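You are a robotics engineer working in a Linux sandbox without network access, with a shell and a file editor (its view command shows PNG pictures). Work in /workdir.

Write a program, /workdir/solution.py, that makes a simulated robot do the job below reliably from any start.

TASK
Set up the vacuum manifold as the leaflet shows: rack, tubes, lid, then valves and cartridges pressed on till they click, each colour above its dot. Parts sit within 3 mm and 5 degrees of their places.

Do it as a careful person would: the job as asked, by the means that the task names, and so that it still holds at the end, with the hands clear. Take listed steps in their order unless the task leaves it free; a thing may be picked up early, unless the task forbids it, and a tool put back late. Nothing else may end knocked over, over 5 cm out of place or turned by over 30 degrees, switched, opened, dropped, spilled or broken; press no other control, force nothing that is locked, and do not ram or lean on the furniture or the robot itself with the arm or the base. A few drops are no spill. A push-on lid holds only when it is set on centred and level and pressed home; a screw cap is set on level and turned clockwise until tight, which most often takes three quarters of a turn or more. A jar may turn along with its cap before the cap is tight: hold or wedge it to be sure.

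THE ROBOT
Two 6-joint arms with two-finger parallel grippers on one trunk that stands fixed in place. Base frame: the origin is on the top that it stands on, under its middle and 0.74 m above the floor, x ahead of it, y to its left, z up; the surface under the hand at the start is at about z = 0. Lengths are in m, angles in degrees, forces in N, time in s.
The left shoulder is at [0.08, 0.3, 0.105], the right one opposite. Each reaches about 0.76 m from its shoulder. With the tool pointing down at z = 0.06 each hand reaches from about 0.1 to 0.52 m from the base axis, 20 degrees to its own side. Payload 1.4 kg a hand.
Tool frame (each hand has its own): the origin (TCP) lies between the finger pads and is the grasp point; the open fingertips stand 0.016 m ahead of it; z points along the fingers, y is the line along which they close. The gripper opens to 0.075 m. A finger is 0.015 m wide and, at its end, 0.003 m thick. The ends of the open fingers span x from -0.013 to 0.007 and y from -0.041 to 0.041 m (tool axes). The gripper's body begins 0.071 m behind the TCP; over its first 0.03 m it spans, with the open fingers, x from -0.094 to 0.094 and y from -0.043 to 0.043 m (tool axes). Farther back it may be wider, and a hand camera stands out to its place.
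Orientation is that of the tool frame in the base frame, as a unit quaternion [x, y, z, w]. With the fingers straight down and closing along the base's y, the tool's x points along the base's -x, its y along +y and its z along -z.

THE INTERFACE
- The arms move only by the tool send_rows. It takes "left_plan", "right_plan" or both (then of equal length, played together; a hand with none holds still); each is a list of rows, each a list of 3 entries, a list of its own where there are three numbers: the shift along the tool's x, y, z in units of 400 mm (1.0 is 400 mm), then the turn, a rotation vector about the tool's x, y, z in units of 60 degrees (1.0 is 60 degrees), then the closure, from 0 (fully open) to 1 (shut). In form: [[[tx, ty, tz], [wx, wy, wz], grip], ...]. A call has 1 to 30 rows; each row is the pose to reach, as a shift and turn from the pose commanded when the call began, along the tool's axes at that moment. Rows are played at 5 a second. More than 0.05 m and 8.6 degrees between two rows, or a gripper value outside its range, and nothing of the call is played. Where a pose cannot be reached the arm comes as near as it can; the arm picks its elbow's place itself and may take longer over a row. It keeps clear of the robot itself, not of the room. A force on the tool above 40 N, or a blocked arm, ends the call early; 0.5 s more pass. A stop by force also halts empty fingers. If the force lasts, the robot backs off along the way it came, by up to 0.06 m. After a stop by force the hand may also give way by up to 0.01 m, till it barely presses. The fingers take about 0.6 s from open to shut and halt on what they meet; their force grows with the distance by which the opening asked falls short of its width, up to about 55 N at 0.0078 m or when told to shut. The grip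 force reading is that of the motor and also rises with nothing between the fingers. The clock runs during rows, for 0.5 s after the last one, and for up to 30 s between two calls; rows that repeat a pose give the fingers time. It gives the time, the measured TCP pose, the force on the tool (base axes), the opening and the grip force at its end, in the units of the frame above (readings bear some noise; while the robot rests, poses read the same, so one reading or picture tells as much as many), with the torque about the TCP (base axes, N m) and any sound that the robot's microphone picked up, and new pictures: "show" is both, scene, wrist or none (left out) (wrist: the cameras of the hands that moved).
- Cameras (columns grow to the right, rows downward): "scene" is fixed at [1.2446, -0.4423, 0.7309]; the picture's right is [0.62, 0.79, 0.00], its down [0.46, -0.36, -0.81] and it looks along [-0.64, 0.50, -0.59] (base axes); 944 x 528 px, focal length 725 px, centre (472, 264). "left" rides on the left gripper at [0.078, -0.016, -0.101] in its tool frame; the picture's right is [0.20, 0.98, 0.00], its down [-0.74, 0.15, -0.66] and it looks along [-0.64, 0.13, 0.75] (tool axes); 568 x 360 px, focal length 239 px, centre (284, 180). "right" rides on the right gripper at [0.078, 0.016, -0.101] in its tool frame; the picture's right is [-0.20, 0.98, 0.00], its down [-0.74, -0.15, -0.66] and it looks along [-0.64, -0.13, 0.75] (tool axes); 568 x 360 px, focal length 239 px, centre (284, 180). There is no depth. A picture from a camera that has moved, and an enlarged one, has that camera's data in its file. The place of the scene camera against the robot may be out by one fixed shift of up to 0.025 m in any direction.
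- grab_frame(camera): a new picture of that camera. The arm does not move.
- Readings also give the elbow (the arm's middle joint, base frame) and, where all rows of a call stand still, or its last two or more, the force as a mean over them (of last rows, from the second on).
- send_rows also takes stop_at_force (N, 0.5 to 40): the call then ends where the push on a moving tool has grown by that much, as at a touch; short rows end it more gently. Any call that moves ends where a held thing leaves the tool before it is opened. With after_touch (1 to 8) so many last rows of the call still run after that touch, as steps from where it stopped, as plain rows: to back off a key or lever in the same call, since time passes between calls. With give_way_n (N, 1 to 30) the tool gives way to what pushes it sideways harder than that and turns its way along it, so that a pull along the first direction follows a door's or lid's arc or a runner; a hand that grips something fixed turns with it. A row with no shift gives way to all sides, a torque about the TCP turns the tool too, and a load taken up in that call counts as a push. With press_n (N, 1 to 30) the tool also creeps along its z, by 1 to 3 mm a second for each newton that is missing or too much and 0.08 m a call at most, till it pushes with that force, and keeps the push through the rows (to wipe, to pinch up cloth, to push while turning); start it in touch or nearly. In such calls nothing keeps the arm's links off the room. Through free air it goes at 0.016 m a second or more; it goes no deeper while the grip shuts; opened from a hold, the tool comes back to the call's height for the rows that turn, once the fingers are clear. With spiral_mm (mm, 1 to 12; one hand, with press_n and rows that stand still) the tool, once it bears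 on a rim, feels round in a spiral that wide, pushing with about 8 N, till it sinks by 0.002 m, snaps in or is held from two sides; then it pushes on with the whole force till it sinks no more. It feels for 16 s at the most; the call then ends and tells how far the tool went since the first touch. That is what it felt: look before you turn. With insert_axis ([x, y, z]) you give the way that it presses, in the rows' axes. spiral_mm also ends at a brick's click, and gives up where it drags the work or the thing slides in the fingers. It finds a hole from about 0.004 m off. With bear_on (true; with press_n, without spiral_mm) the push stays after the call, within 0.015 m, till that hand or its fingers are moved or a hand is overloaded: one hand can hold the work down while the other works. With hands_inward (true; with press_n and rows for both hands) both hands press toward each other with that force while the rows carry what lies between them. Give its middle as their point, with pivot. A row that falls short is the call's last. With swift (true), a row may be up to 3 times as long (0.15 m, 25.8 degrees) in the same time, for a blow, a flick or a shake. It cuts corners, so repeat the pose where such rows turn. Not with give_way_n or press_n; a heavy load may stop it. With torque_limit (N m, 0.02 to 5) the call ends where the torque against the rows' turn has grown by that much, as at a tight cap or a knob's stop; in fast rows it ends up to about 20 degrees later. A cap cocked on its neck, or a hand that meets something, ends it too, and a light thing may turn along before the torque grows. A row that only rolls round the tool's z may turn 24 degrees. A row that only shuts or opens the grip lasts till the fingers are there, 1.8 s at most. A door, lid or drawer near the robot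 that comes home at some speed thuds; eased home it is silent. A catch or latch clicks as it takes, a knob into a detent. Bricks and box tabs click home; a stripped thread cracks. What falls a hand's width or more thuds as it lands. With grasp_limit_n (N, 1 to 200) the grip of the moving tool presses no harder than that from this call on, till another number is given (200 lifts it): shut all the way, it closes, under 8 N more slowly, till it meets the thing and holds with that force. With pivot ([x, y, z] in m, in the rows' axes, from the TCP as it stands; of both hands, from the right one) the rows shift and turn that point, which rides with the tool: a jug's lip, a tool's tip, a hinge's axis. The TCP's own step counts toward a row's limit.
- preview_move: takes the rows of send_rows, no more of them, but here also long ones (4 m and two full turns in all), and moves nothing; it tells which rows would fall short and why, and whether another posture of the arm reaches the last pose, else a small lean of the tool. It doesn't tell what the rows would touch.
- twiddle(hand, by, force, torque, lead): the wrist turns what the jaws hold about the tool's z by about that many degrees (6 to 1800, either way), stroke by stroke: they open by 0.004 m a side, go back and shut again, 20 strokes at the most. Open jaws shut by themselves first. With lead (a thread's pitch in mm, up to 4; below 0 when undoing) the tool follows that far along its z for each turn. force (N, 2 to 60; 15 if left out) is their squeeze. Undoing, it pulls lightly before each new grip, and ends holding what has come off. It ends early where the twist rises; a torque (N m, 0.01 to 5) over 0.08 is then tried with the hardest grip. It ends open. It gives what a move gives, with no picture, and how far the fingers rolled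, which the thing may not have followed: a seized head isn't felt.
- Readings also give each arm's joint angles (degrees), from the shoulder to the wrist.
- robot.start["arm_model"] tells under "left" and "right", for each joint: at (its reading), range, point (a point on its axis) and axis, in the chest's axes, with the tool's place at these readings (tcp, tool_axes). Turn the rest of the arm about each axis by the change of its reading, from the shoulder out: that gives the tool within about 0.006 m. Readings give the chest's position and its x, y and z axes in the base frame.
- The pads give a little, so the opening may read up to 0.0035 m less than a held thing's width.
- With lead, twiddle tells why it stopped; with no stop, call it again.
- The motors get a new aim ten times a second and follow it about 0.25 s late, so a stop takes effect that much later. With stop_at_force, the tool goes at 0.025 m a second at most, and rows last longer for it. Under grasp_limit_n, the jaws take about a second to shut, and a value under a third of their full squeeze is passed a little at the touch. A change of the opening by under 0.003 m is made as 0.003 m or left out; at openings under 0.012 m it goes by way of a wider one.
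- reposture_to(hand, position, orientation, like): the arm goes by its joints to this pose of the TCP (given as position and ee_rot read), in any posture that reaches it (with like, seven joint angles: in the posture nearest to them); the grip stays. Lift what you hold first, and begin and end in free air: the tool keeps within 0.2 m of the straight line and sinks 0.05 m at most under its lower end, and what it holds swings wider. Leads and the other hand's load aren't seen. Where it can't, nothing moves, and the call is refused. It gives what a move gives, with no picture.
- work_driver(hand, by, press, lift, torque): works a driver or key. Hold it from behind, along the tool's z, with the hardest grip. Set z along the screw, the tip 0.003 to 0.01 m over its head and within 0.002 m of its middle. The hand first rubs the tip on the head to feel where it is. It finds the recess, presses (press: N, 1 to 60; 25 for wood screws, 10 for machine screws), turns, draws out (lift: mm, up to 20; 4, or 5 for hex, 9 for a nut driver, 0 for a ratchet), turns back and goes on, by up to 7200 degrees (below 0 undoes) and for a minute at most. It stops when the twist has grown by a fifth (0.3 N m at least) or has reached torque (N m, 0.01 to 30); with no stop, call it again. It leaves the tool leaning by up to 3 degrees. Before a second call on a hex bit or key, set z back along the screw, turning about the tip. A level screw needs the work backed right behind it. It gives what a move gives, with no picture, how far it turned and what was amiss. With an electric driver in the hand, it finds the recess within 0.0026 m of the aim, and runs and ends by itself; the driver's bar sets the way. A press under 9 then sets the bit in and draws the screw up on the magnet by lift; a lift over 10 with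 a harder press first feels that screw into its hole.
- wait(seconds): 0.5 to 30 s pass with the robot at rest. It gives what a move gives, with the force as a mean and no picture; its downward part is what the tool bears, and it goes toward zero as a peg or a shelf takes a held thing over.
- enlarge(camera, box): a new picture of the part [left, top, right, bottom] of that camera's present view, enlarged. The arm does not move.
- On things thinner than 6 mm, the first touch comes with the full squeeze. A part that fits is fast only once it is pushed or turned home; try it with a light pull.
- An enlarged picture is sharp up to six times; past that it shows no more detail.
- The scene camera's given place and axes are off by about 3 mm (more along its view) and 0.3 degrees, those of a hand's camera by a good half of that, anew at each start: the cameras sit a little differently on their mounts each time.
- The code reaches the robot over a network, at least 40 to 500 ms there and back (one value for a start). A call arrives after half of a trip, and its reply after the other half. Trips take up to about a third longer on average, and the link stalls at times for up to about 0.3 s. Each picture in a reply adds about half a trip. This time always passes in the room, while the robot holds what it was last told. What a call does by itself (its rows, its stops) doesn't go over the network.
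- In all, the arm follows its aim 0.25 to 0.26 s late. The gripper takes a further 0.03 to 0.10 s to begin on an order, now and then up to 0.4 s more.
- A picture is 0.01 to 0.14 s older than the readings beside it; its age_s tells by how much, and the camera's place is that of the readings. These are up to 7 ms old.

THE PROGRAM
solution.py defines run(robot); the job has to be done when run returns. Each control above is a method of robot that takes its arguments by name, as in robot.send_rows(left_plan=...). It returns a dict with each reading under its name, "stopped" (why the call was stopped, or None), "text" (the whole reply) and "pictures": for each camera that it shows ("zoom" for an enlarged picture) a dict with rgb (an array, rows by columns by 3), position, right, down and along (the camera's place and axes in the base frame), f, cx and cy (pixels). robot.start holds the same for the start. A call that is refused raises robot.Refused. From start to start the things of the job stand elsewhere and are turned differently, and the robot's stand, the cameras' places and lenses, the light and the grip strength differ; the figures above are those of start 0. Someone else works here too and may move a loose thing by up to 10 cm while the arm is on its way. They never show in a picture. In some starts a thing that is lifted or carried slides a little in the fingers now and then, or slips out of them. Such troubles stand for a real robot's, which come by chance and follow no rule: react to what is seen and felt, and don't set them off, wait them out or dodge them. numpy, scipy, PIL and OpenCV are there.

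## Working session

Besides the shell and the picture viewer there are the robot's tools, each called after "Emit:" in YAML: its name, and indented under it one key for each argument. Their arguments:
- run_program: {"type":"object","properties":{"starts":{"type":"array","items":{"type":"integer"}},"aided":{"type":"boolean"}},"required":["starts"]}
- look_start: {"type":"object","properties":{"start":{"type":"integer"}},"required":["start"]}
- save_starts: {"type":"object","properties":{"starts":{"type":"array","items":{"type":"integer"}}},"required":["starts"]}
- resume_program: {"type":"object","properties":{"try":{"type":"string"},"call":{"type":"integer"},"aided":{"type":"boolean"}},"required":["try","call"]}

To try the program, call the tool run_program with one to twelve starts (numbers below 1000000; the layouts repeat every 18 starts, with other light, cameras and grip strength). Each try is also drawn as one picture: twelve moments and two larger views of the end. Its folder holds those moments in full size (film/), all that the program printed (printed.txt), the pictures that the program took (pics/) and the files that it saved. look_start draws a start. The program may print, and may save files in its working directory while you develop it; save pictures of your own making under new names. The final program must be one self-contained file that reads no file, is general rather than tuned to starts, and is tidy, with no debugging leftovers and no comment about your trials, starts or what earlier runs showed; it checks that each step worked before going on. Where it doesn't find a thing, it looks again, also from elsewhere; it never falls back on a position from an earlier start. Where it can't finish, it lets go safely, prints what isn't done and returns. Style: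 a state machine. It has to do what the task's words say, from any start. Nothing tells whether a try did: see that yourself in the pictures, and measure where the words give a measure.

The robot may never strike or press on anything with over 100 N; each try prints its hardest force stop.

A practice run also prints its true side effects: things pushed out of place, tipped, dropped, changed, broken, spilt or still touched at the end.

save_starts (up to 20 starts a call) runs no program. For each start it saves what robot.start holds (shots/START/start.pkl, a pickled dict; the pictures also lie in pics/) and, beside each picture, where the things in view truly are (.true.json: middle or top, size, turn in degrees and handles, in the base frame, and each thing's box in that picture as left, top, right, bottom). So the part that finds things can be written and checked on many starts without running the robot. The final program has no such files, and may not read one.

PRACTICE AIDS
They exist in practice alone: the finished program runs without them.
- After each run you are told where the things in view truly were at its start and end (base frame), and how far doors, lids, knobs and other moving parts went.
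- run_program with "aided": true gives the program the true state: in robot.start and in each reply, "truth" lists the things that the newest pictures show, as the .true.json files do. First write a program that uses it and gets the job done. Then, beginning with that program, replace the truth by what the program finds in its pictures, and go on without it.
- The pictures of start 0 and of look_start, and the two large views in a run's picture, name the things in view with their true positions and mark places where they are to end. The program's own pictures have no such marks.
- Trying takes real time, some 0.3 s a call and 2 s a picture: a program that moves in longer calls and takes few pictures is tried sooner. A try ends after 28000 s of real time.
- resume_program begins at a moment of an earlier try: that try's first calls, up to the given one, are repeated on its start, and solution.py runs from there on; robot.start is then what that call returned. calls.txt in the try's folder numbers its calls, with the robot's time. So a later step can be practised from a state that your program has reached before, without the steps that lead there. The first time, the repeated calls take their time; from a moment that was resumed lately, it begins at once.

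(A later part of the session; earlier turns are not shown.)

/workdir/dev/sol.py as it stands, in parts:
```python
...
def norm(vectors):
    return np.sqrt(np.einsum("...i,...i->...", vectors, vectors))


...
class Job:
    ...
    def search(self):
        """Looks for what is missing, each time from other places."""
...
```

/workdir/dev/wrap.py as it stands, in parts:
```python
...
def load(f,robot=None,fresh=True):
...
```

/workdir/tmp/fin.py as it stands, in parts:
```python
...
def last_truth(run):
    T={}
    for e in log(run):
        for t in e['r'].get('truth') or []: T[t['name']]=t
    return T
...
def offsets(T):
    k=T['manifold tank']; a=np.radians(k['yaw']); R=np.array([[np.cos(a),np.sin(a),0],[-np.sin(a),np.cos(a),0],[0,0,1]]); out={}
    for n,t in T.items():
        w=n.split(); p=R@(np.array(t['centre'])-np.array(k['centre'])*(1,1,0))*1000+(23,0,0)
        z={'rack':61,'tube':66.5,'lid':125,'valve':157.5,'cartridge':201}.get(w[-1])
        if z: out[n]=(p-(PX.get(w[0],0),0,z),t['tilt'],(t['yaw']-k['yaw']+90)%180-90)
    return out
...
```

Emit:
run_program:
  starts: [1004,1005,1006,1007,1008,1009,1010,1011,1012,1013,1014,1015]

```text
start 1004: the program ran to its end; ended at 1181 s after 530 calls; force stops 0; side effects: none; picture: runs/026_start1004/film.png
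truly, at the start (base frame, m): manifold tank middle [0.632, -0.03, 0.062], turned -8.0 degrees; collection rack middle [0.55, 0.172, 0.057], turned 0.0 degrees; manifold lid middle [0.55, 0.295, 0.035], turned 0.0 degrees; red collection tube middle [0.304, 0.088, 0.058], turned 4.0 degrees; yellow collection tube middle [0.2, 0.081, 0.058], turned 4.0 degrees; green collection tube middle [0.356, 0.091, 0.058], turned 4.0 degrees; blue collection tube middle [0.252, 0.085, 0.058], turned 4.0 degrees; red flow valve middle [0.193, -0.089, 0.008], turned 51.0 degrees; red extraction cartridge middle [0.406, 0.033, 0.009], turned 4.0 degrees; yellow flow valve middle [0.365, -0.076, 0.015], turned 175.0 degrees; yellow extraction cartridge middle [0.235, -0.036, 0.028], turned 168.0 degrees; green flow valve middle [0.224, -0.114, 0.015], turned -51.0 degrees; green extraction cartridge middle [0.308, 0.026, 0.045], turned 4.0 degrees; blue flow valve middle [0.277, 0.21, 0.015], turned 84.0 degrees; blue extraction cartridge middle [0.118, 0.004, 0.009], turned 4.0 degrees; lid board middle [0.55, 0.24, 0.004], turned 0.0 degrees
truly, at the end (base frame, m): manifold tank middle [0.632, -0.03, 0.062], turned -8.0 degrees; collection rack middle [0.608, -0.028, 0.061], turned -9.0 degrees; manifold lid middle [0.61, -0.028, 0.125], turned -8.0 degrees; red collection tube middle [0.543, -0.018, 0.067], turned -55.0 degrees; yellow collection tube middle [0.586, -0.025, 0.067], turned 61.0 degrees; green collection tube middle [0.63, -0.031, 0.067], turned -47.0 degrees; blue collection tube middle [0.674, -0.037, 0.067], turned -25.0 degrees; red flow valve middle [0.545, -0.018, 0.157], turned 59.0 degrees; red extraction cartridge middle [0.544, -0.019, 0.201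], turned 0.0 degrees; yellow flow valve middle [0.588, -0.025, 0.157], turned 165.0 degrees; yellow extraction cartridge middle [0.588, -0.025, 0.201], turned -87.0 degrees; green flow valve middle [0.632, -0.031, 0.158], turned -33.0 degrees; green extraction cartridge middle [0.632, -0.031, 0.201], turned -136.0 degrees; blue flow valve middle [0.675, -0.038, 0.158], turned 59.0 degrees; blue extraction cartridge middle [0.675, -0.038, 0.201], turned 28.0 degrees; spectrophotometer wavelength dial middle [0.226, 0.745, 0.215], turned to -0.0 degrees (shut 0.0, open 150.0)
truly, parts that move: spectrophotometer wavelength dial turns from 0 (shut) to 150 (open) degrees: -0 at the start, -0 to -0 on the way, -0 at the end
The manifold is set up.

start 1005: the program ran to its end; ended at 1413 s after 559 calls; force stops 0; side effects: none; picture: runs/026_start1005/film.png
truly, at the start (base frame, m): manifold tank middle [0.629, 0.002, 0.062], turned 6.0 degrees; collection rack middle [0.532, 0.143, 0.057], turned -170.0 degrees; manifold lid middle [0.542, 0.341, 0.035], turned -158.0 degrees; red collection tube middle [0.316, 0.082, 0.058], turned 0.0 degrees; yellow collection tube middle [0.212, 0.082, 0.058], turned 0.0 degrees; green collection tube middle [0.368, 0.082, 0.058], turned 0.0 degrees; blue collection tube middle [0.264, 0.082, 0.058], turned 0.0 degrees; red flow valve middle [0.255, -0.098, 0.015], turned -49.0 degrees; red extraction cartridge middle [0.154, 0.016, 0.009], turned -174.0 degrees; yellow flow valve middle [0.432, -0.056, 0.015], turned -67.0 degrees; yellow extraction cartridge middle [0.264, 0.02, 0.045], turned 0.0 degrees; green flow valve middle [0.308, -0.101, 0.015], turned 61.0 degrees; green extraction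 cartridge middle [0.316, 0.02, 0.045], turned 0.0 degrees; blue flow valve middle [0.308, 0.24, 0.015], turned -117.0 degrees; blue extraction cartridge middle [0.151, -0.101, 0.009], turned -94.0 degrees; lid board middle [0.55, 0.24, 0.004], turned 0.0 degrees
truly, at the end (base frame, m): manifold tank middle [0.629, 0.002, 0.062], turned 6.0 degrees; collection rack middle [0.606, 0.0, 0.061], turned -175.0 degrees; manifold lid middle [0.607, -0.001, 0.125], turned 6.0 degrees; red collection tube middle [0.54, -0.005, 0.067], turned -42.0 degrees; yellow collection tube middle [0.584, -0.002, 0.067], turned -59.0 degrees; green collection tube middle [0.627, 0.002, 0.067], turned -51.0 degrees; blue collection tube middle [0.671, 0.006, 0.067], turned -10.0 degrees; red flow valve middle [0.541, -0.007, 0.157], turned -49.0 degrees; red extraction cartridge middle [0.541, -0.007, 0.201], turned 123.0 degrees; yellow flow valve middle [0.585, -0.003, 0.158], turned -68.0 degrees; yellow extraction cartridge middle [0.585, -0.003, 0.201], turned -153.0 degrees; green flow valve middle [0.629, 0.002, 0.158], turned 19.0 degrees; green extraction cartridge middle [0.629, 0.002, 0.201], turned -143.0 degrees; blue flow valve middle [0.672, 0.006, 0.158], turned 176.0 degrees; blue extraction cartridge middle [0.672, 0.006, 0.201], turned 141.0 degrees; spectrophotometer wavelength dial middle [0.226, 0.745, 0.215], turned to -0.0 degrees (shut 0.0, open 150.0)
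truly, parts that move: spectrophotometer wavelength dial turns from 0 (shut) to 150 (open) degrees: -0 at the start, -0 to -0 on the way, -0 at the end
The manifold is set up.

start 1006: the program ran to its end; ended at 1258 s after 580 calls; force stops 0; side effects: none; picture: runs/026_start1006/film.png
truly, at the start (base frame, m): manifold tank middle [0.59, 0.007, 0.062], turned -6.0 degrees; collection rack middle [0.573, 0.135, 0.057], turned 176.0 degrees; manifold lid middle [0.5, 0.326, 0.031], turned 149.0 degrees; red collection tube middle [0.316, 0.082, 0.058], turned 0.0 degrees; yellow collection tube middle [0.212, 0.082, 0.058], turned 0.0 degrees; green collection tube middle [0.368, 0.082, 0.058], turned 0.0 degrees; blue collection tube middle [0.264, 0.082, 0.058], turned 0.0 degrees; red flow valve middle [0.293, -0.099, 0.015], turned 1.0 degrees; red extraction cartridge middle [0.439, -0.108, 0.009], turned 94.0 degrees; yellow flow valve middle [0.337, -0.093, 0.015], turned 135.0 degrees; yellow extraction cartridge middle [0.264, 0.02, 0.045], turned 0.0 degrees; green flow valve middle [0.199, -0.118, 0.008], turned 176.0 degrees; green extraction cartridge middle [0.316, 0.02, 0.045], turned 0.0 degrees; blue flow valve middle [0.416, 0.043, 0.015], turned -17.0 degrees; blue extraction cartridge middle [0.123, 0.066, 0.009], turned -35.0 degrees; lid board middle [0.55, 0.24, 0.004], turned 0.0 degrees
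truly, at the end (base frame, m): manifold tank middle [0.59, 0.007, 0.062], turned -6.0 degrees; collection rack middle [0.568, 0.01, 0.061], turned 174.0 degrees; manifold lid middle [0.568, 0.01, 0.125], turned -6.0 degrees; blue collection tube middle [0.633, 0.003, 0.067], turned -20.0 degrees; red flow valve middle [0.502, 0.016, 0.157], turned -10.0 degrees; red extraction cartridge middle [0.502, 0.016, 0.201], turned 115.0 degrees; yellow flow valve middle [0.546, 0.012, 0.157], turned 135.0 degrees; yellow extraction cartridge middle [0.546, 0.012, 0.201], turned -147.0 degrees; green flow valve middle [0.59, 0.007, 0.158], turned 145.0 degrees; green extraction cartridge middle [0.59, 0.007, 0.201], turned -88.0 degrees; blue flow valve middle [0.633, 0.003, 0.158], turned 54.0 degrees; blue extraction cartridge middle [0.633, 0.003, 0.201], turned -69.0 degrees; spectrophotometer wavelength dial middle [0.226, 0.745, 0.215], turned to -0.0 degrees (shut 0.0, open 150.0)
truly, parts that move: spectrophotometer wavelength dial turns from 0 (shut) to 150 (open) degrees: -0 at the start, -0 to -0 on the way, -0 at the end
Setback: the right arm has no free path
The manifold is set up.

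start 1007: the program ran to its end; ended at 1215 s after 584 calls; force stops 0; side effects: none; picture: runs/026_start1007/film.png
truly, at the start (base frame, m): manifold tank middle [0.613, 0.044, 0.062], turned 4.0 degrees; collection rack middle [0.545, 0.172, 0.057], turned -1.0 degrees; manifold lid middle [0.446, 0.298, 0.031], turned 178.0 degrees; red collection tube middle [0.316, 0.082, 0.058], turned 0.0 degrees; yellow collection tube middle [0.212, 0.082, 0.058], turned 0.0 degrees; green collection tube middle [0.368, 0.082, 0.058], turned 0.0 degrees; blue collection tube middle [0.264, 0.082, 0.058], turned 0.0 degrees; red flow valve middle [0.276, -0.093, 0.015], turned -87.0 degrees; red extraction cartridge middle [0.207, -0.126, 0.009], turned 142.0 degrees; yellow flow valve middle [0.431, -0.025, 0.008], turned -91.0 degrees; yellow extraction cartridge middle [0.264, 0.02, 0.045], turned 0.0 degrees; green flow valve middle [0.212, -0.042, 0.027], turned 0.0 degrees; green extraction cartridge middle [0.316, 0.02, 0.045], turned 0.0 degrees; blue flow valve middle [0.292, 0.222, 0.015], turned -141.0 degrees; blue extraction cartridge middle [0.158, -0.117, 0.009], turned -24.0 degrees; lid board middle [0.546, 0.24, 0.004], turned -1.0 degrees
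truly, at the end (base frame, m): manifold tank middle [0.613, 0.044, 0.062], turned 4.0 degrees; collection rack middle [0.59, 0.043, 0.061], turned 3.0 degrees; manifold lid middle [0.591, 0.044, 0.125], turned 4.0 degrees; red collection tube middle [0.524, 0.039, 0.067], turned 39.0 degrees; yellow collection tube middle [0.568, 0.041, 0.067], turned 60.0 degrees; green collection tube middle [0.612, 0.044, 0.067], turned 29.0 degrees; blue collection tube middle [0.655, 0.047, 0.067], turned 39.0 degrees; red flow valve middle [0.525, 0.039, 0.157], turned -78.0 degrees; red extraction cartridge middle [0.525, 0.039, 0.201], turned 121.0 degrees; yellow flow valve middle [0.569, 0.042, 0.157], turned -107.0 degrees; yellow extraction cartridge middle [0.569, 0.042, 0.201], turned -19.0 degrees; green flow valve middle [0.613, 0.045, 0.158], turned 40.0 degrees; green extraction cartridge middle [0.613, 0.045, 0.201], turned -153.0 degrees; blue flow valve middle [0.657, 0.048, 0.158], turned -114.0 degrees; blue extraction cartridge middle [0.657, 0.048, 0.201], turned 43.0 degrees; cuvette drawer middle [0.211, 0.73, 0.013], slid to 0.0 (shut 0.0, open 0.368)
truly, parts that move: cuvette drawer slides from 0 (shut) to 368 (open) mm: 0 at the start, 0 to 0 on the way, 0 at the end
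Setback: a pose is out of the left arm's reach
The manifold is set up.

start 1008: the program ran to its end; ended at 1370 s after 616 calls; force stops 0; side effects: none; picture: runs/026_start1008/film.png
truly, at the start (base frame, m): manifold tank middle [0.572, 0.038, 0.062], turned 178.0 degrees; collection rack middle [0.55, 0.172, 0.057], turned 0.0 degrees; manifold lid middle [0.55, 0.295, 0.035], turned 0.0 degrees; red collection tube middle [0.315, 0.079, 0.058], turned 0.0 degrees; yellow collection tube middle [0.211, 0.079, 0.058], turned 0.0 degrees; green collection tube middle [0.367, 0.079, 0.058], turned 0.0 degrees; blue collection tube middle [0.263, 0.079, 0.058], turned 0.0 degrees; red flow valve middle [0.254, -0.07, 0.023], turned 129.0 degrees; red extraction cartridge middle [0.121, 0.032, 0.009], turned -137.0 degrees; yellow flow valve middle [0.419, -0.091, 0.015], turned -178.0 degrees; yellow extraction cartridge middle [0.263, 0.017, 0.045], turned 0.0 degrees; green flow valve middle [0.27, -0.014, 0.016], turned -1.0 degrees; green extraction cartridge middle [0.315, 0.017, 0.045], turned 0.0 degrees; blue flow valve middle [0.492, -0.055, 0.015], turned 156.0 degrees; blue extraction cartridge middle [0.259, 0.165, 0.009], turned -76.0 degrees; lid board middle [0.55, 0.24, 0.004], turned 0.0 degrees
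truly, at the end (base frame, m): manifold tank middle [0.572, 0.038, 0.062], turned 178.0 degrees; collection rack middle [0.594, 0.037, 0.061], turned -2.0 degrees; manifold lid middle [0.595, 0.038, 0.125], turned 178.0 degrees; red collection tube middle [0.659, 0.035, 0.067], turned -20.0 degrees; yellow collection tube middle [0.616, 0.036, 0.067], turned 9.0 degrees; green collection tube middle [0.571, 0.038, 0.067], turned 29.0 degrees; blue collection tube middle [0.529, 0.04, 0.067], turned 51.0 degrees; red flow valve middle [0.661, 0.036, 0.158], turned 112.0 degrees; red extraction cartridge middle [0.661, 0.036, 0.201], turned 129.0 degrees; yellow flow valve middle [0.617, 0.037, 0.158], turned 143.0 degrees; yellow extraction cartridge middle [0.617, 0.037, 0.201], turned -6.0 degrees; green flow valve middle [0.573, 0.039, 0.157], turned -123.0 degrees; green extraction cartridge middle [0.573, 0.039, 0.201], turned -179.0 degrees; blue flow valve middle [0.529, 0.04, 0.157], turned 153.0 degrees; blue extraction cartridge middle [0.528, 0.04, 0.201], turned 59.0 degrees; spectrophotometer wavelength dial middle [0.226, 0.745, 0.215], turned to -0.0 degrees (shut 0.0, open 150.0)
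truly, parts that move: spectrophotometer wavelength dial turns from 0 (shut) to 150 (open) degrees: -0 at the start, -0 to -0 on the way, -0 at the end
Setback: the fingers don't get to the yellow valve
Setback: a pose is out of the left arm's reach
The manifold is set up.

start 1009: the program ran to its end; ended at 1373 s after 579 calls; force stops 0; side effects: none; picture: runs/026_start1009/film.png
truly, at the start (base frame, m): manifold tank middle [0.59, 0.001, 0.062], turned -6.0 degrees; collection rack middle [0.515, 0.132, 0.057], turned 178.0 degrees; manifold lid middle [0.548, 0.361, 0.031], turned -1.0 degrees; red collection tube middle [0.316, 0.082, 0.058], turned 0.0 degrees; yellow collection tube middle [0.212, 0.082, 0.058], turned 0.0 degrees; green collection tube middle [0.368, 0.082, 0.058], turned 0.0 degrees; blue collection tube middle [0.264, 0.082, 0.058], turned 0.0 degrees; red flow valve middle [0.264, -0.042, 0.027], turned 0.0 degrees; red extraction cartridge middle [0.347, -0.117, 0.009], turned -55.0 degrees; yellow flow valve middle [0.396, -0.119, 0.008], turned 136.0 degrees; yellow extraction cartridge middle [0.264, 0.02, 0.045], turned 0.0 degrees; green flow valve middle [0.243, -0.098, 0.015], turned -78.0 degrees; green extraction cartridge middle [0.316, 0.02, 0.045], turned 0.0 degrees; blue flow valve middle [0.151, 0.143, 0.015], turned -114.0 degrees; blue extraction cartridge middle [0.257, 0.223, 0.009], turned -68.0 degrees; lid board middle [0.55, 0.24, 0.004], turned 0.0 degrees
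truly, at the end (base frame, m): manifold tank middle [0.59, 0.001, 0.062], turned -6.0 degrees; collection rack middle [0.566, 0.002, 0.061], turned 174.0 degrees; manifold lid middle [0.568, 0.002, 0.125], turned -6.0 degrees; red collection tube middle [0.5, 0.01, 0.067], turned 29.0 degrees; yellow collection tube middle [0.545, 0.005, 0.067], turned 41.0 degrees; green collection tube middle [0.588, 0.0, 0.067], turned 19.0 degrees; blue collection tube middle [0.632, -0.005, 0.067], turned -19.0 degrees; red flow valve middle [0.503, 0.009, 0.157], turned -10.0 degrees; red extraction cartridge middle [0.503, 0.009, 0.201], turned 132.0 degrees; yellow flow valve middle [0.546, 0.004, 0.157], turned -78.0 degrees; yellow extraction cartridge middle [0.546, 0.004, 0.201], turned -19.0 degrees; green flow valve middle [0.59, 0.0, 0.158], turned -59.0 degrees; green extraction cartridge middle [0.59, 0.0, 0.201], turned -133.0 degrees; blue flow valve middle [0.634, -0.005, 0.158], turned 8.0 degrees; blue extraction cartridge middle [0.634, -0.005, 0.201], turned -155.0 degrees; spectrophotometer wavelength dial middle [0.226, 0.745, 0.215], turned to -0.0 degrees (shut 0.0, open 150.0)
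truly, parts that move: spectrophotometer wavelength dial turns from 0 (shut) to 150 (open) degrees: -0 at the start, -0 to -0 on the way, -0 at the end
The manifold is set up.

start 1010: the program ran to its end; ended at 1620 s after 715 calls; force stops 0; side effects: none; picture: runs/026_start1010/film.png
truly, at the start (base frame, m): manifold tank middle [0.662, -0.051, 0.062], turned 3.0 degrees; collection rack middle [0.6, 0.143, 0.057], turned 109.0 degrees; manifold lid middle [0.525, 0.338, 0.031], turned 172.0 degrees; red collection tube middle [0.316, 0.082, 0.058], turned 0.0 degrees; yellow collection tube middle [0.212, 0.082, 0.058], turned 0.0 degrees; green collection tube middle [0.368, 0.082, 0.058], turned 0.0 degrees; blue collection tube middle [0.264, 0.082, 0.058], turned 0.0 degrees; red flow valve middle [0.28, -0.01, 0.016], turned 4.0 degrees; red extraction cartridge middle [0.123, 0.056, 0.009], turned 36.0 degrees; yellow flow valve middle [0.346, -0.101, 0.008], turned 4.0 degrees; yellow extraction cartridge middle [0.264, 0.02, 0.045], turned 0.0 degrees; green flow valve middle [0.237, -0.089, 0.015], turned 2.0 degrees; green extraction cartridge middle [0.316, 0.02, 0.045], turned 0.0 degrees; blue flow valve middle [0.334, 0.262, 0.015], turned 144.0 degrees; blue extraction cartridge middle [0.152, 0.102, 0.009], turned 6.0 degrees; lid board middle [0.554, 0.222, 0.004], turned -3.0 degrees
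truly, at the end (base frame, m): manifold tank middle [0.662, -0.051, 0.062], turned 4.0 degrees; collection rack middle [0.638, -0.052, 0.061], turned 4.0 degrees; manifold lid middle [0.64, -0.052, 0.125], turned 4.0 degrees; red collection tube middle [0.571, -0.057, 0.067], turned -40.0 degrees; yellow collection tube middle [0.616, -0.054, 0.067], turned -59.0 degrees; red flow valve middle [0.574, -0.056, 0.157], turned -85.0 degrees; red extraction cartridge middle [0.574, -0.057, 0.201], turned 48.0 degrees; yellow flow valve middle [0.618, -0.054, 0.157], turned 80.0 degrees; yellow extraction cartridge middle [0.618, -0.054, 0.201], turned 179.0 degrees; green flow valve middle [0.662, -0.051, 0.158], turned -51.0 degrees; green extraction cartridge middle [0.662, -0.051, 0.201], turned -166.0 degrees; blue flow valve middle [0.706, -0.048, 0.158], turned 63.0 degrees; blue extraction cartridge middle [0.706, -0.048, 0.201], turned 40.0 degrees
truly, parts that move: spectrophotometer wavelength dial turns from 0 (shut) to 150 (open) degrees: -0 at the start, -0 to -0 on the way, -0 at the end
Setback: the fingers don't get to the lid
Setback: the right arm stopped in row 8 (right hand): the arm was blocked; the commanded pose is now the measured one
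Setback: the blue valve doesn't sit in its place
Setback: a pose is out of the left arm's reach
The manifold is set up.

start 1011: the program ran to its end; ended at 2046 s after 808 calls; force stops 0; side effects: none; picture: runs/026_start1011/film.png
truly, at the start (base frame, m): manifold tank middle [0.637, 0.049, 0.062], turned -2.0 degrees; collection rack middle [0.55, 0.172, 0.057], turned 0.0 degrees; manifold lid middle [0.44, 0.329, 0.031], turned 153.0 degrees; red collection tube middle [0.316, 0.082, 0.058], turned 0.0 degrees; yellow collection tube middle [0.212, 0.082, 0.058], turned 0.0 degrees; green collection tube middle [0.368, 0.082, 0.058], turned 0.0 degrees; blue collection tube middle [0.264, 0.082, 0.058], turned 0.0 degrees; red flow valve middle [0.295, -0.088, 0.015], turned 177.0 degrees; red extraction cartridge middle [0.131, 0.139, 0.009], turned -21.0 degrees; yellow flow valve middle [0.346, -0.01, 0.016], turned 174.0 degrees; yellow extraction cartridge middle [0.264, 0.02, 0.045], turned 0.0 degrees; green flow valve middle [0.212, -0.042, 0.027], turned 0.0 degrees; green extraction cartridge middle [0.316, 0.02, 0.045], turned 0.0 degrees; blue flow valve middle [0.153, 0.081, 0.008], turned -89.0 degrees; blue extraction cartridge middle [0.231, -0.124, 0.009], turned -2.0 degrees; lid board middle [0.55, 0.24, 0.004], turned 0.0 degrees
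truly, at the end (base frame, m): manifold tank middle [0.637, 0.049, 0.062], turned -2.0 degrees; collection rack middle [0.613, 0.05, 0.061], turned -2.0 degrees; manifold lid middle [0.613, 0.05, 0.125], turned -2.0 degrees; red collection tube middle [0.547, 0.054, 0.067], turned 40.0 degrees; yellow collection tube middle [0.591, 0.051, 0.067], turned 59.0 degrees; green collection tube middle [0.634, 0.05, 0.067], turned 27.0 degrees; blue collection tube middle [0.679, 0.048, 0.067], turned 39.0 degrees; red flow valve middle [0.548, 0.052, 0.158], turned 169.0 degrees; red extraction cartridge middle [0.548, 0.052, 0.201], turned 38.0 degrees; yellow flow valve middle [0.591, 0.051, 0.158], turned 88.0 degrees; yellow extraction cartridge middle [0.591, 0.051, 0.201], turned 0.0 degrees; green flow valve middle [0.635, 0.049, 0.158], turned 41.0 degrees; green extraction cartridge middle [0.634, 0.048, 0.201], turned 110.0 degrees; blue flow valve middle [0.679, 0.048, 0.158], turned 65.0 degrees; blue extraction cartridge middle [0.679, 0.048, 0.201], turned 28.0 degrees; spectrophotometer wavelength dial middle [0.226, 0.745, 0.215], turned to -0.0 degrees (shut 0.0, open 150.0)
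truly, parts that move: spectrophotometer wavelength dial turns from 0 (shut) to 150 (open) degrees: -0 at the start, -0 to -0 on the way, -0 at the end
Setback: a pose is out of the left arm's reach
Setback: the left arm stopped in row 8 (left hand): the held thing left the tool; the commanded pose is now the measured one
Setback: the fingers don't get to the yellow valve
Setback: the fingers don't get to the green cartridge
Setback: the fingers don't get to the green cartridge
Setback: the fingers don't get to the green cartridge
The manifold is set up.

start 1012: the program ran to its end; ended at 1528 s after 582 calls; force stops 0; side effects: none; picture: runs/026_start1012/film.png
truly, at the start (base frame, m): manifold tank middle [0.605, 0.026, 0.062], turned 11.0 degrees; collection rack middle [0.55, 0.172, 0.057], turned 0.0 degrees; manifold lid middle [0.22, 0.289, 0.027], turned -67.0 degrees; red collection tube middle [0.316, 0.082, 0.058], turned 0.0 degrees; yellow collection tube middle [0.212, 0.082, 0.058], turned 0.0 degrees; green collection tube middle [0.368, 0.082, 0.058], turned 0.0 degrees; blue collection tube middle [0.264, 0.082, 0.058], turned 0.0 degrees; red flow valve middle [0.27, -0.067, 0.023], turned 104.0 degrees; red extraction cartridge middle [0.455, 0.085, 0.009], turned -13.0 degrees; yellow flow valve middle [0.351, -0.009, 0.023], turned -126.0 degrees; yellow extraction cartridge middle [0.235, -0.011, 0.021], turned 91.0 degrees; green flow valve middle [0.306, -0.085, 0.015], turned -51.0 degrees; green extraction cartridge middle [0.249, 0.051, 0.017], turned 86.0 degrees; blue flow valve middle [0.159, 0.043, 0.015], turned 37.0 degrees; blue extraction cartridge middle [0.375, -0.128, 0.009], turned -33.0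 degrees; lid board middle [0.55, 0.24, 0.004], turned 0.0 degrees
truly, at the end (base frame, m): manifold tank middle [0.605, 0.026, 0.062], turned 11.0 degrees; collection rack middle [0.582, 0.02, 0.061], turned 11.0 degrees; manifold lid middle [0.583, 0.021, 0.125], turned 12.0 degrees; red collection tube middle [0.518, 0.008, 0.067], turned -40.0 degrees; yellow collection tube middle [0.561, 0.016, 0.067], turned -60.0 degrees; green collection tube middle [0.603, 0.025, 0.067], turned -1.0 degrees; blue collection tube middle [0.647, 0.033, 0.067], turned -20.0 degrees; red flow valve middle [0.519, 0.008, 0.157], turned 125.0 degrees; red extraction cartridge middle [0.519, 0.008, 0.201], turned 41.0 degrees; yellow flow valve middle [0.562, 0.017, 0.157], turned 176.0 degrees; yellow extraction cartridge middle [0.562, 0.017, 0.201], turned -107.0 degrees; green flow valve middle [0.605, 0.025, 0.158], turned -51.0 degrees; green extraction cartridge middle [0.605, 0.025, 0.201], turned 175.0 degrees; blue flow valve middle [0.648, 0.034, 0.158], turned 49.0 degrees; blue extraction cartridge middle [0.648, 0.034, 0.201], turned 25.0 degrees; spectrophotometer wavelength dial middle [0.226, 0.745, 0.215], turned to -0.0 degrees (shut 0.0, open 150.0)
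truly, parts that move: spectrophotometer wavelength dial turns from 0 (shut) to 150 (open) degrees: -0 at the start, -0 to -0 on the way, -0 at the end
The manifold is set up.

start 1013: the program ran to its end; ended at 1395 s after 629 calls; force stops 0; side effects: none; picture: runs/026_start1013/film.png
truly, at the start (base frame, m): manifold tank middle [0.62, -0.028, 0.062], turned 35.0 degrees; collection rack middle [0.55, 0.172, 0.057], turned 0.0 degrees; manifold lid middle [0.535, 0.338, 0.035], turned 16.0 degrees; red collection tube middle [0.305, 0.093, 0.058], turned 0.0 degrees; yellow collection tube middle [0.201, 0.093, 0.058], turned 0.0 degrees; green collection tube middle [0.357, 0.093, 0.058], turned 0.0 degrees; blue collection tube middle [0.253, 0.093, 0.058], turned 0.0 degrees; red flow valve middle [0.264, -0.111, 0.008], turned -21.0 degrees; red extraction cartridge middle [0.141, -0.037, 0.009], turned -140.0 degrees; yellow flow valve middle [0.421, -0.054, 0.015], turned 67.0 degrees; yellow extraction cartridge middle [0.253, 0.031, 0.045], turned 0.0 degrees; green flow valve middle [0.207, -0.113, 0.015], turned 161.0 degrees; green extraction cartridge middle [0.305, 0.031, 0.045], turned 0.0 degrees; blue flow valve middle [0.163, 0.121, 0.015], turned 25.0 degrees; blue extraction cartridge middle [0.405, 0.176, 0.009], turned 150.0 degrees; lid board middle [0.55, 0.24, 0.004], turned 0.0 degrees
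truly, at the end (base frame, m): manifold tank middle [0.621, -0.028, 0.062], turned 35.0 degrees; collection rack middle [0.602, -0.041, 0.061], turned 35.0 degrees; manifold lid middle [0.601, -0.041, 0.125], turned 35.0 degrees; red collection tube middle [0.548, -0.078, 0.067], turned -31.0 degrees; yellow collection tube middle [0.584, -0.053, 0.067], turned -40.0 degrees; green collection tube middle [0.62, -0.029, 0.067], turned -31.0 degrees; blue collection tube middle [0.657, -0.004, 0.067], turned -51.0 degrees; red flow valve middle [0.547, -0.079, 0.157], turned -83.0 degrees; red extraction cartridge middle [0.546, -0.079, 0.201], turned 110.0 degrees; yellow flow valve middle [0.583, -0.054, 0.157], turned 47.0 degrees; yellow extraction cartridge middle [0.583, -0.053, 0.201], turned 34.0 degrees; green flow valve middle [0.619, -0.028, 0.158], turned -171.0 degrees; green extraction cartridge middle [0.619, -0.028, 0.201], turned -148.0 degrees; blue flow valve middle [0.655, -0.003, 0.158], turned -176.0 degrees; blue extraction cartridge middle [0.655, -0.003, 0.201], turned -108.0 degrees; spectrophotometer wavelength dial middle [0.226, 0.745, 0.215], turned to -0.0 degrees (shut 0.0, open 150.0)
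truly, parts that move: spectrophotometer wavelength dial turns from 0 (shut) to 150 (open) degrees: -0 at the start, -0 to -0 on the way, -0 at the end; cuvette drawer slides from 0 (shut) to 368 (open) mm: 0 at the start, 0 to 0 on the way, 0 at the end
Setback: the left arm stopped in row 8 (left hand): the held thing left the tool; the commanded pose is now the measured one
Setback: the left arm stopped in row 10 (left hand): the held thing left the tool; the commanded pose is now the measured one
Setback: the left arm fell short of a pose
The manifold is set up.

start 1014: the program ran to its end; ended at 1358 s after 600 calls; force stops 0; side effects: none; picture: runs/026_start1014/film.png
truly, at the start (base frame, m): manifold tank middle [0.629, 0.009, 0.062], turned 3.0 degrees; collection rack middle [0.556, 0.145, 0.057], turned -13.0 degrees; manifold lid middle [0.514, 0.315, 0.031], turned 168.0 degrees; red collection tube middle [0.317, 0.08, 0.058], turned 0.0 degrees; yellow collection tube middle [0.213, 0.079, 0.058], turned 0.0 degrees; green collection tube middle [0.369, 0.08, 0.058], turned 0.0 degrees; blue collection tube middle [0.265, 0.079, 0.058], turned 0.0 degrees; red flow valve middle [0.209, -0.072, 0.023], turned -139.0 degrees; red extraction cartridge middle [0.314, 0.25, 0.009], turned 57.0 degrees; yellow flow valve middle [0.363, -0.088, 0.015], turned -17.0 degrees; yellow extraction cartridge middle [0.265, 0.017, 0.045], turned 0.0 degrees; green flow valve middle [0.28, -0.108, 0.015], turned 68.0 degrees; green extraction cartridge middle [0.317, 0.018, 0.045], turned 0.0 degrees; blue flow valve middle [0.428, -0.12, 0.015], turned -180.0 degrees; blue extraction cartridge middle [0.126, 0.122, 0.009],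 turned -66.0 degrees; lid board middle [0.553, 0.229, 0.004], turned -3.0 degrees
truly, at the end (base frame, m): manifold tank middle [0.629, 0.009, 0.062], turned 3.0 degrees; collection rack middle [0.606, 0.008, 0.061], turned 3.0 degrees; manifold lid middle [0.606, 0.008, 0.125], turned 3.0 degrees; red collection tube middle [0.541, 0.006, 0.067], turned -40.0 degrees; yellow collection tube middle [0.584, 0.008, 0.067], turned -49.0 degrees; green collection tube middle [0.628, 0.009, 0.067], turned 61.0 degrees; blue collection tube middle [0.672, 0.011, 0.067], turned 50.0 degrees; red flow valve middle [0.54, 0.004, 0.157], turned -99.0 degrees; red extraction cartridge middle [0.54, 0.004, 0.201], turned 61.0 degrees; yellow flow valve middle [0.584, 0.006, 0.157], turned -17.0 degrees; yellow extraction cartridge middle [0.584, 0.006, 0.201], turned -17.0 degrees; green flow valve middle [0.628, 0.009, 0.158], turned 77.0 degrees; green extraction cartridge middle [0.628, 0.009, 0.201], turned -153.0 degrees; blue flow valve middle [0.672, 0.011, 0.158], turned -141.0 degrees; blue extraction cartridge middle [0.672, 0.011, 0.201], turned 48.0 degrees; spectrophotometer wavelength dial middle [0.226, 0.745, 0.215], turned to -0.0 degrees (shut 0.0, open 150.0)
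truly, parts that move: spectrophotometer wavelength dial turns from 0 (shut) to 150 (open) degrees: -0 at the start, -0 to -0 on the way, -0 at the end
The manifold is set up.

start 1015: the program ran to its end; ended at 1328 s after 552 calls; force stops 0; side effects: none; picture: runs/026_start1015/film.png
truly, at the start (base frame, m): manifold tank middle [0.47, 0.0, 0.062], turned 0.0 degrees; collection rack middle [0.459, 0.147, 0.057], turned 29.0 degrees; manifold lid middle [0.47, 0.322, 0.035], turned 164.0 degrees; red collection tube middle [0.216, 0.082, 0.058], turned 0.0 degrees; yellow collection tube middle [0.112, 0.082, 0.058], turned 0.0 degrees; green collection tube middle [0.268, 0.082, 0.058], turned 0.0 degrees; blue collection tube middle [0.164, 0.082, 0.058], turned 0.0 degrees; red flow valve middle [0.19, -0.096, 0.015], turned 67.0 degrees; red extraction cartridge middle [0.285, 0.173, 0.009], turned -101.0 degrees; yellow flow valve middle [0.261, -0.105, 0.015], turned 137.0 degrees; yellow extraction cartridge middle [0.126, 0.044, 0.017], turned -91.0 degrees; green flow valve middle [0.167, -0.008, 0.023], turned -168.0 degrees; green extraction cartridge middle [0.216, 0.02, 0.045], turned 0.0 degrees; blue flow valve middle [0.32, 0.106, 0.015], turned -96.0 degrees; lid board middle [0.45, 0.24, 0.004], turned 0.0 degrees; cartridge board middle [0.19, 0.02, 0.023], turned 0.0 degrees
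truly, at the end (base frame, m): manifold tank middle [0.47, 0.0, 0.062], turned 0.0 degrees; collection rack middle [0.446, 0.001, 0.061], turned 0.0 degrees; manifold lid middle [0.448, 0.001, 0.125], turned 0.0 degrees; red collection tube middle [0.38, 0.001, 0.067], turned 30.0 degrees; yellow collection tube middle [0.424, 0.002, 0.067], turned -70.0 degrees; green collection tube middle [0.467, 0.001, 0.067], turned 32.0 degrees; blue collection tube middle [0.512, 0.0, 0.067], turned 22.0 degrees; red flow valve middle [0.382, 0.001, 0.157], turned 58.0 degrees; red extraction cartridge middle [0.382, 0.0, 0.201], turned 120.0 degrees; yellow flow valve middle [0.426, 0.001, 0.158], turned 110.0 degrees; yellow extraction cartridge middle [0.426, 0.001, 0.201], turned 151.0 degrees; green flow valve middle [0.47, 0.001, 0.158], turned 133.0 degrees; green extraction cartridge middle [0.47, 0.001, 0.201], turned 19.0 degrees; blue flow valve middle [0.514, 0.001, 0.158], turned -56.0 degrees; blue extraction cartridge middle [0.514, 0.001, 0.201], turned 53.0 degrees; spectrophotometer wavelength dial middle [0.126, 0.745, 0.215], turned to -0.0 degrees (shut 0.0, open 150.0)
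truly, parts that move: spectrophotometer wavelength dial turns from 0 (shut) to 150 (open) degrees: -0 at the start, -0 to -0 on the way, -0 at the end
The manifold is set up.
```

```bash
cd /workdir; sed -n 125,200p src/20_shapes.py; ls runs/026_start1006 runs/026_start1006/film; python3 - <<'E'
import json,glob
f=sorted(glob.glob('/workdir/shots/0/pics/*scene*.true.json')+glob.glob('/workdir/shots/0/*scene*.true.json'))
print(f)
for t in json.load(open(f[0])) if isinstance(json.load(open(f[0])),list) else list(json.load(open(f[0])).values())[0]:
    if any(k in str(t) for k in('tank','rack','manifold lid','red coll')): print(t)
E
```

```text
def disc(x, y, z, radius, paint, traced=True):
    return post(x, y, z, z + 0.05, radius, paint, traced=traced, hard=False)


PORT_X = {colour: (k - 1.5) * 44 * MM for k, colour in enumerate(COLOURS)}
SLOT_X = (np.arange(4) - 1.5) * 52 * MM
SLOT_Y = {"valve": -62 * MM, "cartridge": 0.0, "tube": 62 * MM}
RAIL_TOP = {"valve": 20 * MM, "cartridge": 36 * MM, "tube": 46 * MM}
BOARD_TOP = 8 * MM
TANK_FLOOR, TANK_RIM = 12 * MM, 124 * MM
RACK_FLOOR = 4 * MM
LID_SEAT, LID_TOP = 25.5 * MM, 53 * MM
TIP = 8 * MM
LENGTH = {"tube": 100 * MM, "valve": 29 * MM, "cartridge": 74 * MM}


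def stand_shape(_):
    solids = [Box(110, 95, (0, 8), "dark", 2)]
    for kind, hole in (("valve", 3.5), ("cartridge", 8.5), ("tube", 8.9)):
        y, top = SLOT_Y[kind] / MM, RAIL_TOP[kind] / MM
        solids.append(Box(100, (y - 15, y + 15), (8, top - 0.05), "shade"))
        solids.append(Box(100, (y - 15, y + 15), (top - 0.05, top), "grey", traced=False, hard=False))
        solids += [disc(x / MM, y, top, hole, "dark", traced=kind != "tube") for x in SLOT_X]
    return solids


def board_shape(_):
    return [Box(115, 115, (0, 8), "dark", 2)]


def leaflet_shape(_):
    sheet = [(x, y + back, z) for x in (-208, 208) for y, z in ((0, 0), (155, 260)) for back in (0, 4)]
    prop = [(x, y, z) for x in (-208, 208) for y, z in ((10, 0), (180, 0), (180, 3), (12, 3))]
    return [Hull(sheet, "paper"), Hull(prop, "unknown")]


def tank_shape(_):
    solids = [Box(108, 52, (0, 12), "dark", 2.5),
              Box(96, (-46.3, -46), (17, 41), "white", traced=False, hard=False),
              Box(96, (-46, -45.8), (17, 41), "unknown", traced=False, hard=False),
              Rod((126, -8, 85), (126, 8, 85), 20, "hand"),
              Rod((126, -8.05, 85), (126, -8, 85), 17.5, "white", traced=False, hard=False),
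              Rod((102, 0, 52), (154, 0, 52), 7, "unknown", traced=False)]
    for side in (-1, 1):
        solids.append(Box(102, sorted((38 * side, 46 * side)), (12, 124), "glass", traced=False))
        solids.append(Box(sorted((94 * side, 102 * side)), 38, (12, 124), "glass", traced=False))
    return solids + [Rod((x / MM, -46.1, 29), (x / MM, -46.4, 29), 9, colour, traced=False, hard=False)
                     for colour, x in PORT_X.items()]


def rack_shape(_):
    solids = [Box(92.5, 36.5, (0, 4), "white", 1.5), Box(91, 18, (15, 20), "white"),
              Box(91, 18, (55, 60), "white"), Box(8, 6, (60, 98), "white", 2)]
    solids += [post(x, y, 4, 55, 3, "white") for x in (-84, 84) for y in (-12, 12)]
    return solids + [disc(x / MM, 0, z, 10.5, "unknown", traced=False) for x in PORT_X.values() for z in (20, 60)]


def lid_shape(_):
    solids = [Box(104, 48, (28, 36), "white", 2), Box(86, 14, (36, 53), "white"),
              Box(102, 46, (25.5, 28), "dark")]
    solids += [post(x, y, 0, 28, 3.5, "unknown", traced=False) for x in (-89.5, 89.5) for y in (-33, 33)]
    for colour, x in PORT_X.items():
        solids += [disc(x / MM, 0, 53, 12, colour), disc(x / MM, 0, 53.05, 5, "white")]
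    return solids


def tube_shape(colour):
    return [post(0, 0, 74.5, 100, 8, colour), post(0, 0, 0, 74.5, 8, "clear", traced=False)]


def valve_shape(colour):
    return [post(0, 0, 8, 29, 8, colour), post(0, 0, 0, 8, 2.2, "white", traced=False)]


runs/026_start1006:
calls.txt
film
film.png
pics
printed.txt
solution.py

runs/026_start1006/film:
00_0s.png
01_49s.png
02_78s.png
03_134s.png
04_202s.png
05_322s.png
06_426s.png
07_628s.png
08_745s.png
09_920s.png
10_1074s.png
11_1258s.png
['/workdir/shots/0/pics/000_scene.true.json']Traceback (most recent call last):
  File "<stdin>", line 4, in <module>
TypeError: 'float' object is not iterable
```

View /workdir/runs/026_start1010/film.png

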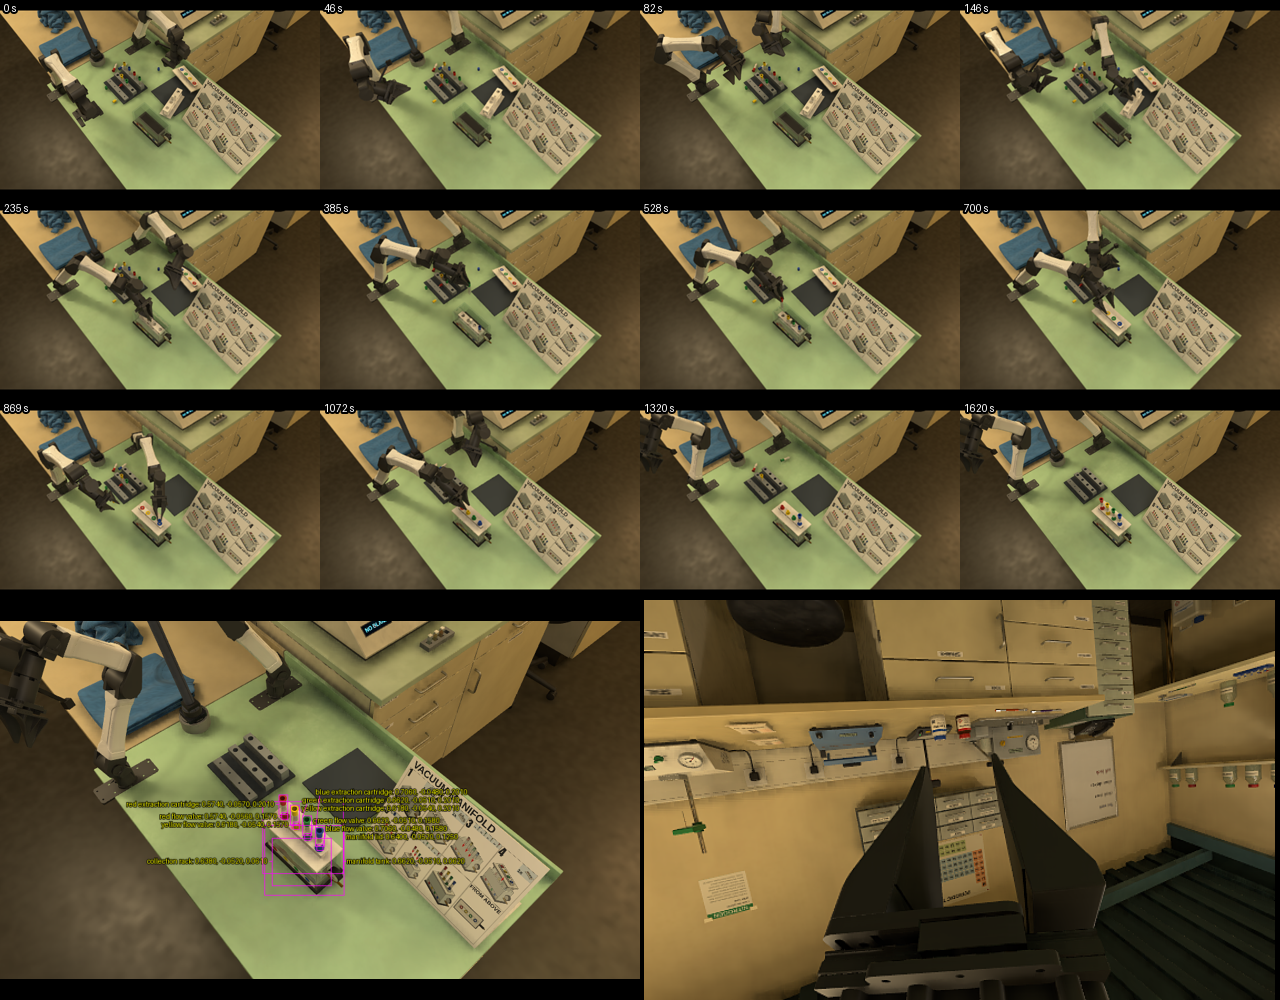

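```bash
cd /workdir/tmp; cat fin.py; head -c 900 ../shots/0/pics/000_scene.true.json; echo; cat > off.py <<'E'
import numpy as np
D={
1004:"632 -30 -8|608 -28 -9|610 -28 -8|543 -18;586 -25;630 -31;674 -37|545 -18;588 -25;632 -31;675 -38|544 -19;588 -25;632 -31;675 -38",
1005:"629 2 6|606 0 5|607 -1 6|540 -5;584 -2;627 2;671 6|541 -7;585 -3;629 2;672 6|541 -7;585 -3;629 2;672 6",
1006:"590 7 -6|568 10 -6|568 10 -6|nan nan;nan nan;nan nan;633 3|502 16;546 12;590 7;633 3|502 16;546 12;590 7;633 3",
1007:"613 44 4|590 43 3|591 44 4|524 39;568 41;612 44;655 47|525 39;569 42;613 45;657 48|525 39;569 42;613 45;657 48",
1008:"572 38 178|594 37 178|595 38 178|659 35;616 36;571 38;529 40|661 36;617 37;573 39;529 40|661 36;617 37;573 39;528 40",
1009:"590 1 -6|566 2 -6|568 2 -6|500 10;545 5;588 0;632 -5|503 9;546 4;590 0;634 -5|503 9;546 4;590 0;634 -5",
1010:"662 -51 4|638 -52 4|640 -52 4|571 -57;616 -54;nan nan;nan nan|574 -56;618 -54;662 -51;706 -48|574 -57;618 -54;662 -51;706 -48",
1011:"637 49 -2|613 50 -2|613 50 -2|547 54;591 51;634 50;679 48|548 52;591 51;635 49;679 48|548 52;591 51;634 48;679 48",
1012:"605 26 11|582 20 11|583 21 12|518 8;561 16;603 25;647 33|519 8;562 17;605 25;648 34|519 8;562 17;605 25;648 34",
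1013:"621 -28 35|602 -41 35|601 -41 35|548 -78;584 -53;620 -29;657 -4|547 -79;583 -54;619 -28;655 -3|546 -79;583 -53;619 -28;655 -3",
1014:"629 9 3|606 8 3|606 8 3|541 6;584 8;628 9;672 11|540 4;584 6;628 9;672 11|540 4;584 6;628 9;672 11",
1015:"470 0 0|446 1 0|448 1 0|380 1;424 2;467 1;512 0|382 1;426 1;470 1;514 1|382 0;426 1;470 1;514 1"}
np.set_printoptions(precision=1,suppress=True)
for k,s in D.items():
    p=s.split('|'); T,R,L=[np.array(x.split(),float) for x in p[:3]]; tu,va,ca=[np.array([y.split() for y in x.split(';')],float) for x in p[3:]]
    u=lambda A:np.array([np.cos(np.radians(A[2])),np.sin(np.radians(A[2]))]); C=T[:2]-23*u(T); X=(np.arange(4)-1.5)[:,None]*44
    n=lambda a:np.linalg.norm(a,axis=-1)
    print(k,'rack %.1f lid %.1f'%(n(R[:2]-C),n(L[:2]-C)),'tubes/tank',n(tu-C-X*u(T)),'tubes/rack',n(tu-R[:2]-X*u(R)),'valves %.1f carts %.1f'%(n(va-C-X*u(T)).max(),n(ca-C-X*u(T)).max()))
E
python3 off.py
```

```text
import sys; from lg import *
def last_truth(run):
    T={}
    for e in log(run):
        for t in e['r'].get('truth') or []: T[t['name']]=t
    return T
PX=dict(red=-66,yellow=-22,green=22,blue=66)
def offsets(T):
    k=T['manifold tank']; a=np.radians(k['yaw']); R=np.array([[np.cos(a),np.sin(a),0],[-np.sin(a),np.cos(a),0],[0,0,1]]); out={}
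    for n,t in T.items():
        w=n.split(); p=R@(np.array(t['centre'])-np.array(k['centre'])*(1,1,0))*1000+(23,0,0)
        z={'rack':61,'tube':66.5,'lid':125,'valve':157.5,'cartridge':201}.get(w[-1])
        if z: out[n]=(p-(PX.get(w[0],0),0,z),t['tilt'],(t['yaw']-k['yaw']+90)%180-90)
    return out
if __name__=='__main__':
  for run in sys.argv[1:]:
    T=last_truth(run); O=offsets(T)
    print(run,T['manifold tank']['yaw'],' '.join('%s%s(%.1f,%.1f,%.1f t%s%s)'%(n[0],n.split()[-1][0].upper(),*p,t,' y%.1f'%y if n[-3:] in('ack','lid') else '') for n,(p,t,y) in O.items() if n.split()[-1] in('rack','tube','lid') or np.linalg.norm(p)>2 and np.linalg.norm(p)<20))
{"time_s": 0.0, "things": [{"name": "manifold tank", "centre": [0.572, 0.038, 0.062], "size": [0.262, 0.104, 0.124], "yaw": 178.0, "tilt": 0, "foot_top_z": [0.0, 0.124], "box": [395, 241, 536, 408]}, {"name": "collection rack", "centre": [0.55, 0.172, 0.057], "size": [0.185, 0.073, 0.098], "yaw": 0.0, "tilt": 0, "foot_top_z": [0.008, 0.106], "box": [459, 237, 567, 335]}, {"name": "manifold lid", "centre": [0.55, 0.295, 0.035], "size": [0.208, 0.096, 0.053], "yaw": 0.0, "tilt": 0, "foot_top_z": [0.008, 0.061], "box": [506, 216, 625, 303]}, {"name": "red collection tube", "centre": [0.315, 0.079, 0.058], "size": [0.016, 0.016, 0.1], "yaw": 0.0, "tilt": 0, "foot_top_z": [0.008, 0.108], "box": [374, 200, 387, 236]}, {"name": "yellow collection tube", "centre": [0.211, 0.079, 0.058], "size": [0.016, 0.016, 0.1], "yaw": 0.0, "tilt": 0, "foot_top_z": [0.008, 0.108], "box": [343, 176, 356, 211]}
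1004 rack 1.7 lid 1.4 tubes/tank [0.9 1.9 1.5 1.2] tubes/rack [0.4 0.5 0.5 1.6] valves 2.1 carts 2.1
1005 rack 0.4 lid 1.1 tubes/tank [2.4 0.7 1.  0.9] tubes/rack [0.8 0.1 0.9 0.8] valves 1.0 carts 1.0
1006 rack 1.1 lid 1.1 tubes/tank [nan nan nan 0.5] tubes/rack [nan nan nan 0.6] valves 1.0 carts 1.0
1007 rack 0.6 lid 1.9 tubes/tank [1.2 0.2 0.1 0.9] tubes/rack [0.6 0.8 0.2 1.1] valves 1.5 carts 1.5
1008 rack 1.0 lid 0.8 tubes/tank [1.9 1.1 2.  0.5] tubes/rack [1.  0.2 1.  1.2] valves 1.1 carts 1.1
1009 rack 1.8 lid 1.7 tubes/tank [1.5 0.7 1.5 1.7] tubes/rack [1.2 1.1 0.3 0.4] valves 2.0 carts 2.0
1010 rack 1.2 lid 1.1 tubes/tank [2.2 1.1 nan nan] tubes/rack [1.2 0.5 nan nan] valves 1.4 carts 1.1
1011 rack 1.0 lid 1.0 tubes/tank [2.2 1.1 2.2 1.1] tubes/rack [1.7 0.2 1.3 0.3] valves 1.1 carts 2.3
1012 rack 1.7 lid 0.8 tubes/tank [1.1 1.4 1.3 1.2] tubes/rack [1.  0.6 1.  0.5] valves 1.7 carts 1.7
1013 rack 0.2 lid 1.2 tubes/tank [1.1 0.8 0.5 1. ] tubes/rack [0.9 0.6 0.6 1.3] valves 1.3 carts 2.1
1014 rack 0.2 lid 0.2 tubes/tank [1.9 1.4 0.1 0.3] tubes/rack [1.7 1.2 0.2 0.5] valves 0.6 carts 0.6
1015 rack 1.4 lid 1.4 tubes/tank [1.4 2.2 2.2 1. ] tubes/rack [0. 1. 1. 1.] valves 1.4 carts 1.4
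```

```bash
cd /workdir/tmp; python3 - <<'E'
import glob,re,collections,numpy as np
from fin import *
tilts=collections.defaultdict(list); offs=collections.defaultdict(list)
for d in sorted(glob.glob('/workdir/runs/02[0125]_start*')+glob.glob('/workdir/runs/01[678]_start*')):
    m=re.search(r'(\d+)_start(\d+)',d); run='%d_%s'%(int(m.group(1)),m.group(2))
    try: O=offsets(last_truth(run))
    except Exception as e: continue
    for n,(p,t,y) in O.items():
        if np.linalg.norm(p)<8:
            tilts[n.split()[-1]].append(t); offs[n.split()[-1]].append(np.linalg.norm(p))
            if np.linalg.norm(p)>2.9 or t>=4: print(run,n,p.round(1),t)
for k in tilts: print(k,len(tilts[k]),collections.Counter(tilts[k]),np.percentile(offs[k],[50,90,99,100]).round(1))
E
python3 - <<'E'
import glob,json,cv2,numpy as np
ims=[]
for s in (1006,1010):
    fs=sorted(glob.glob(f'/workdir/runs/026_start{s}/pics/*.png'),key=lambda f:int(f.split('/')[-1].split('_')[0]))
    print(s,len(fs),fs[0],fs[-1])
    for f in fs[-3:]:
        im=cv2.imread(f); im=cv2.resize(im,(600,int(600*im.shape[0]/im.shape[1]))); c=np.zeros((400,600,3),np.uint8); c[:min(400,im.shape[0])]=im[:400]; ims.append(c)
cv2.imwrite('/workdir/tmp/m.png',np.vstack([np.hstack(ims[:3]),np.hstack(ims[3:])]))
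E
```

```text
20_54 red collection tube [ 2.  -2.   0.5] 0
20_55 green collection tube [ 0.1 -1.1  0.5] 180
rack 56 Counter({0: 56}) [1.3 1.9 2.5 2.8]
lid 43 Counter({0: 43}) [1.  1.6 1.8 1.8]
tube 216 Counter({0: 213, 1: 2, 180: 1}) [1.4 2.3 2.9 2.9]
valve 150 Counter({0: 144, 1: 5, 2: 1}) [1.1 1.6 2.2 2.3]
cartridge 141 Counter({0: 129, 1: 10, 2: 2}) [1.1 1.5 2.1 2.3]
1006 213 /workdir/runs/026_start1006/pics/000_scene.png /workdir/runs/026_start1006/pics/632_zoom.png
1010 241 /workdir/runs/026_start1010/pics/000_scene.png /workdir/runs/026_start1010/pics/772_zoom.png
```

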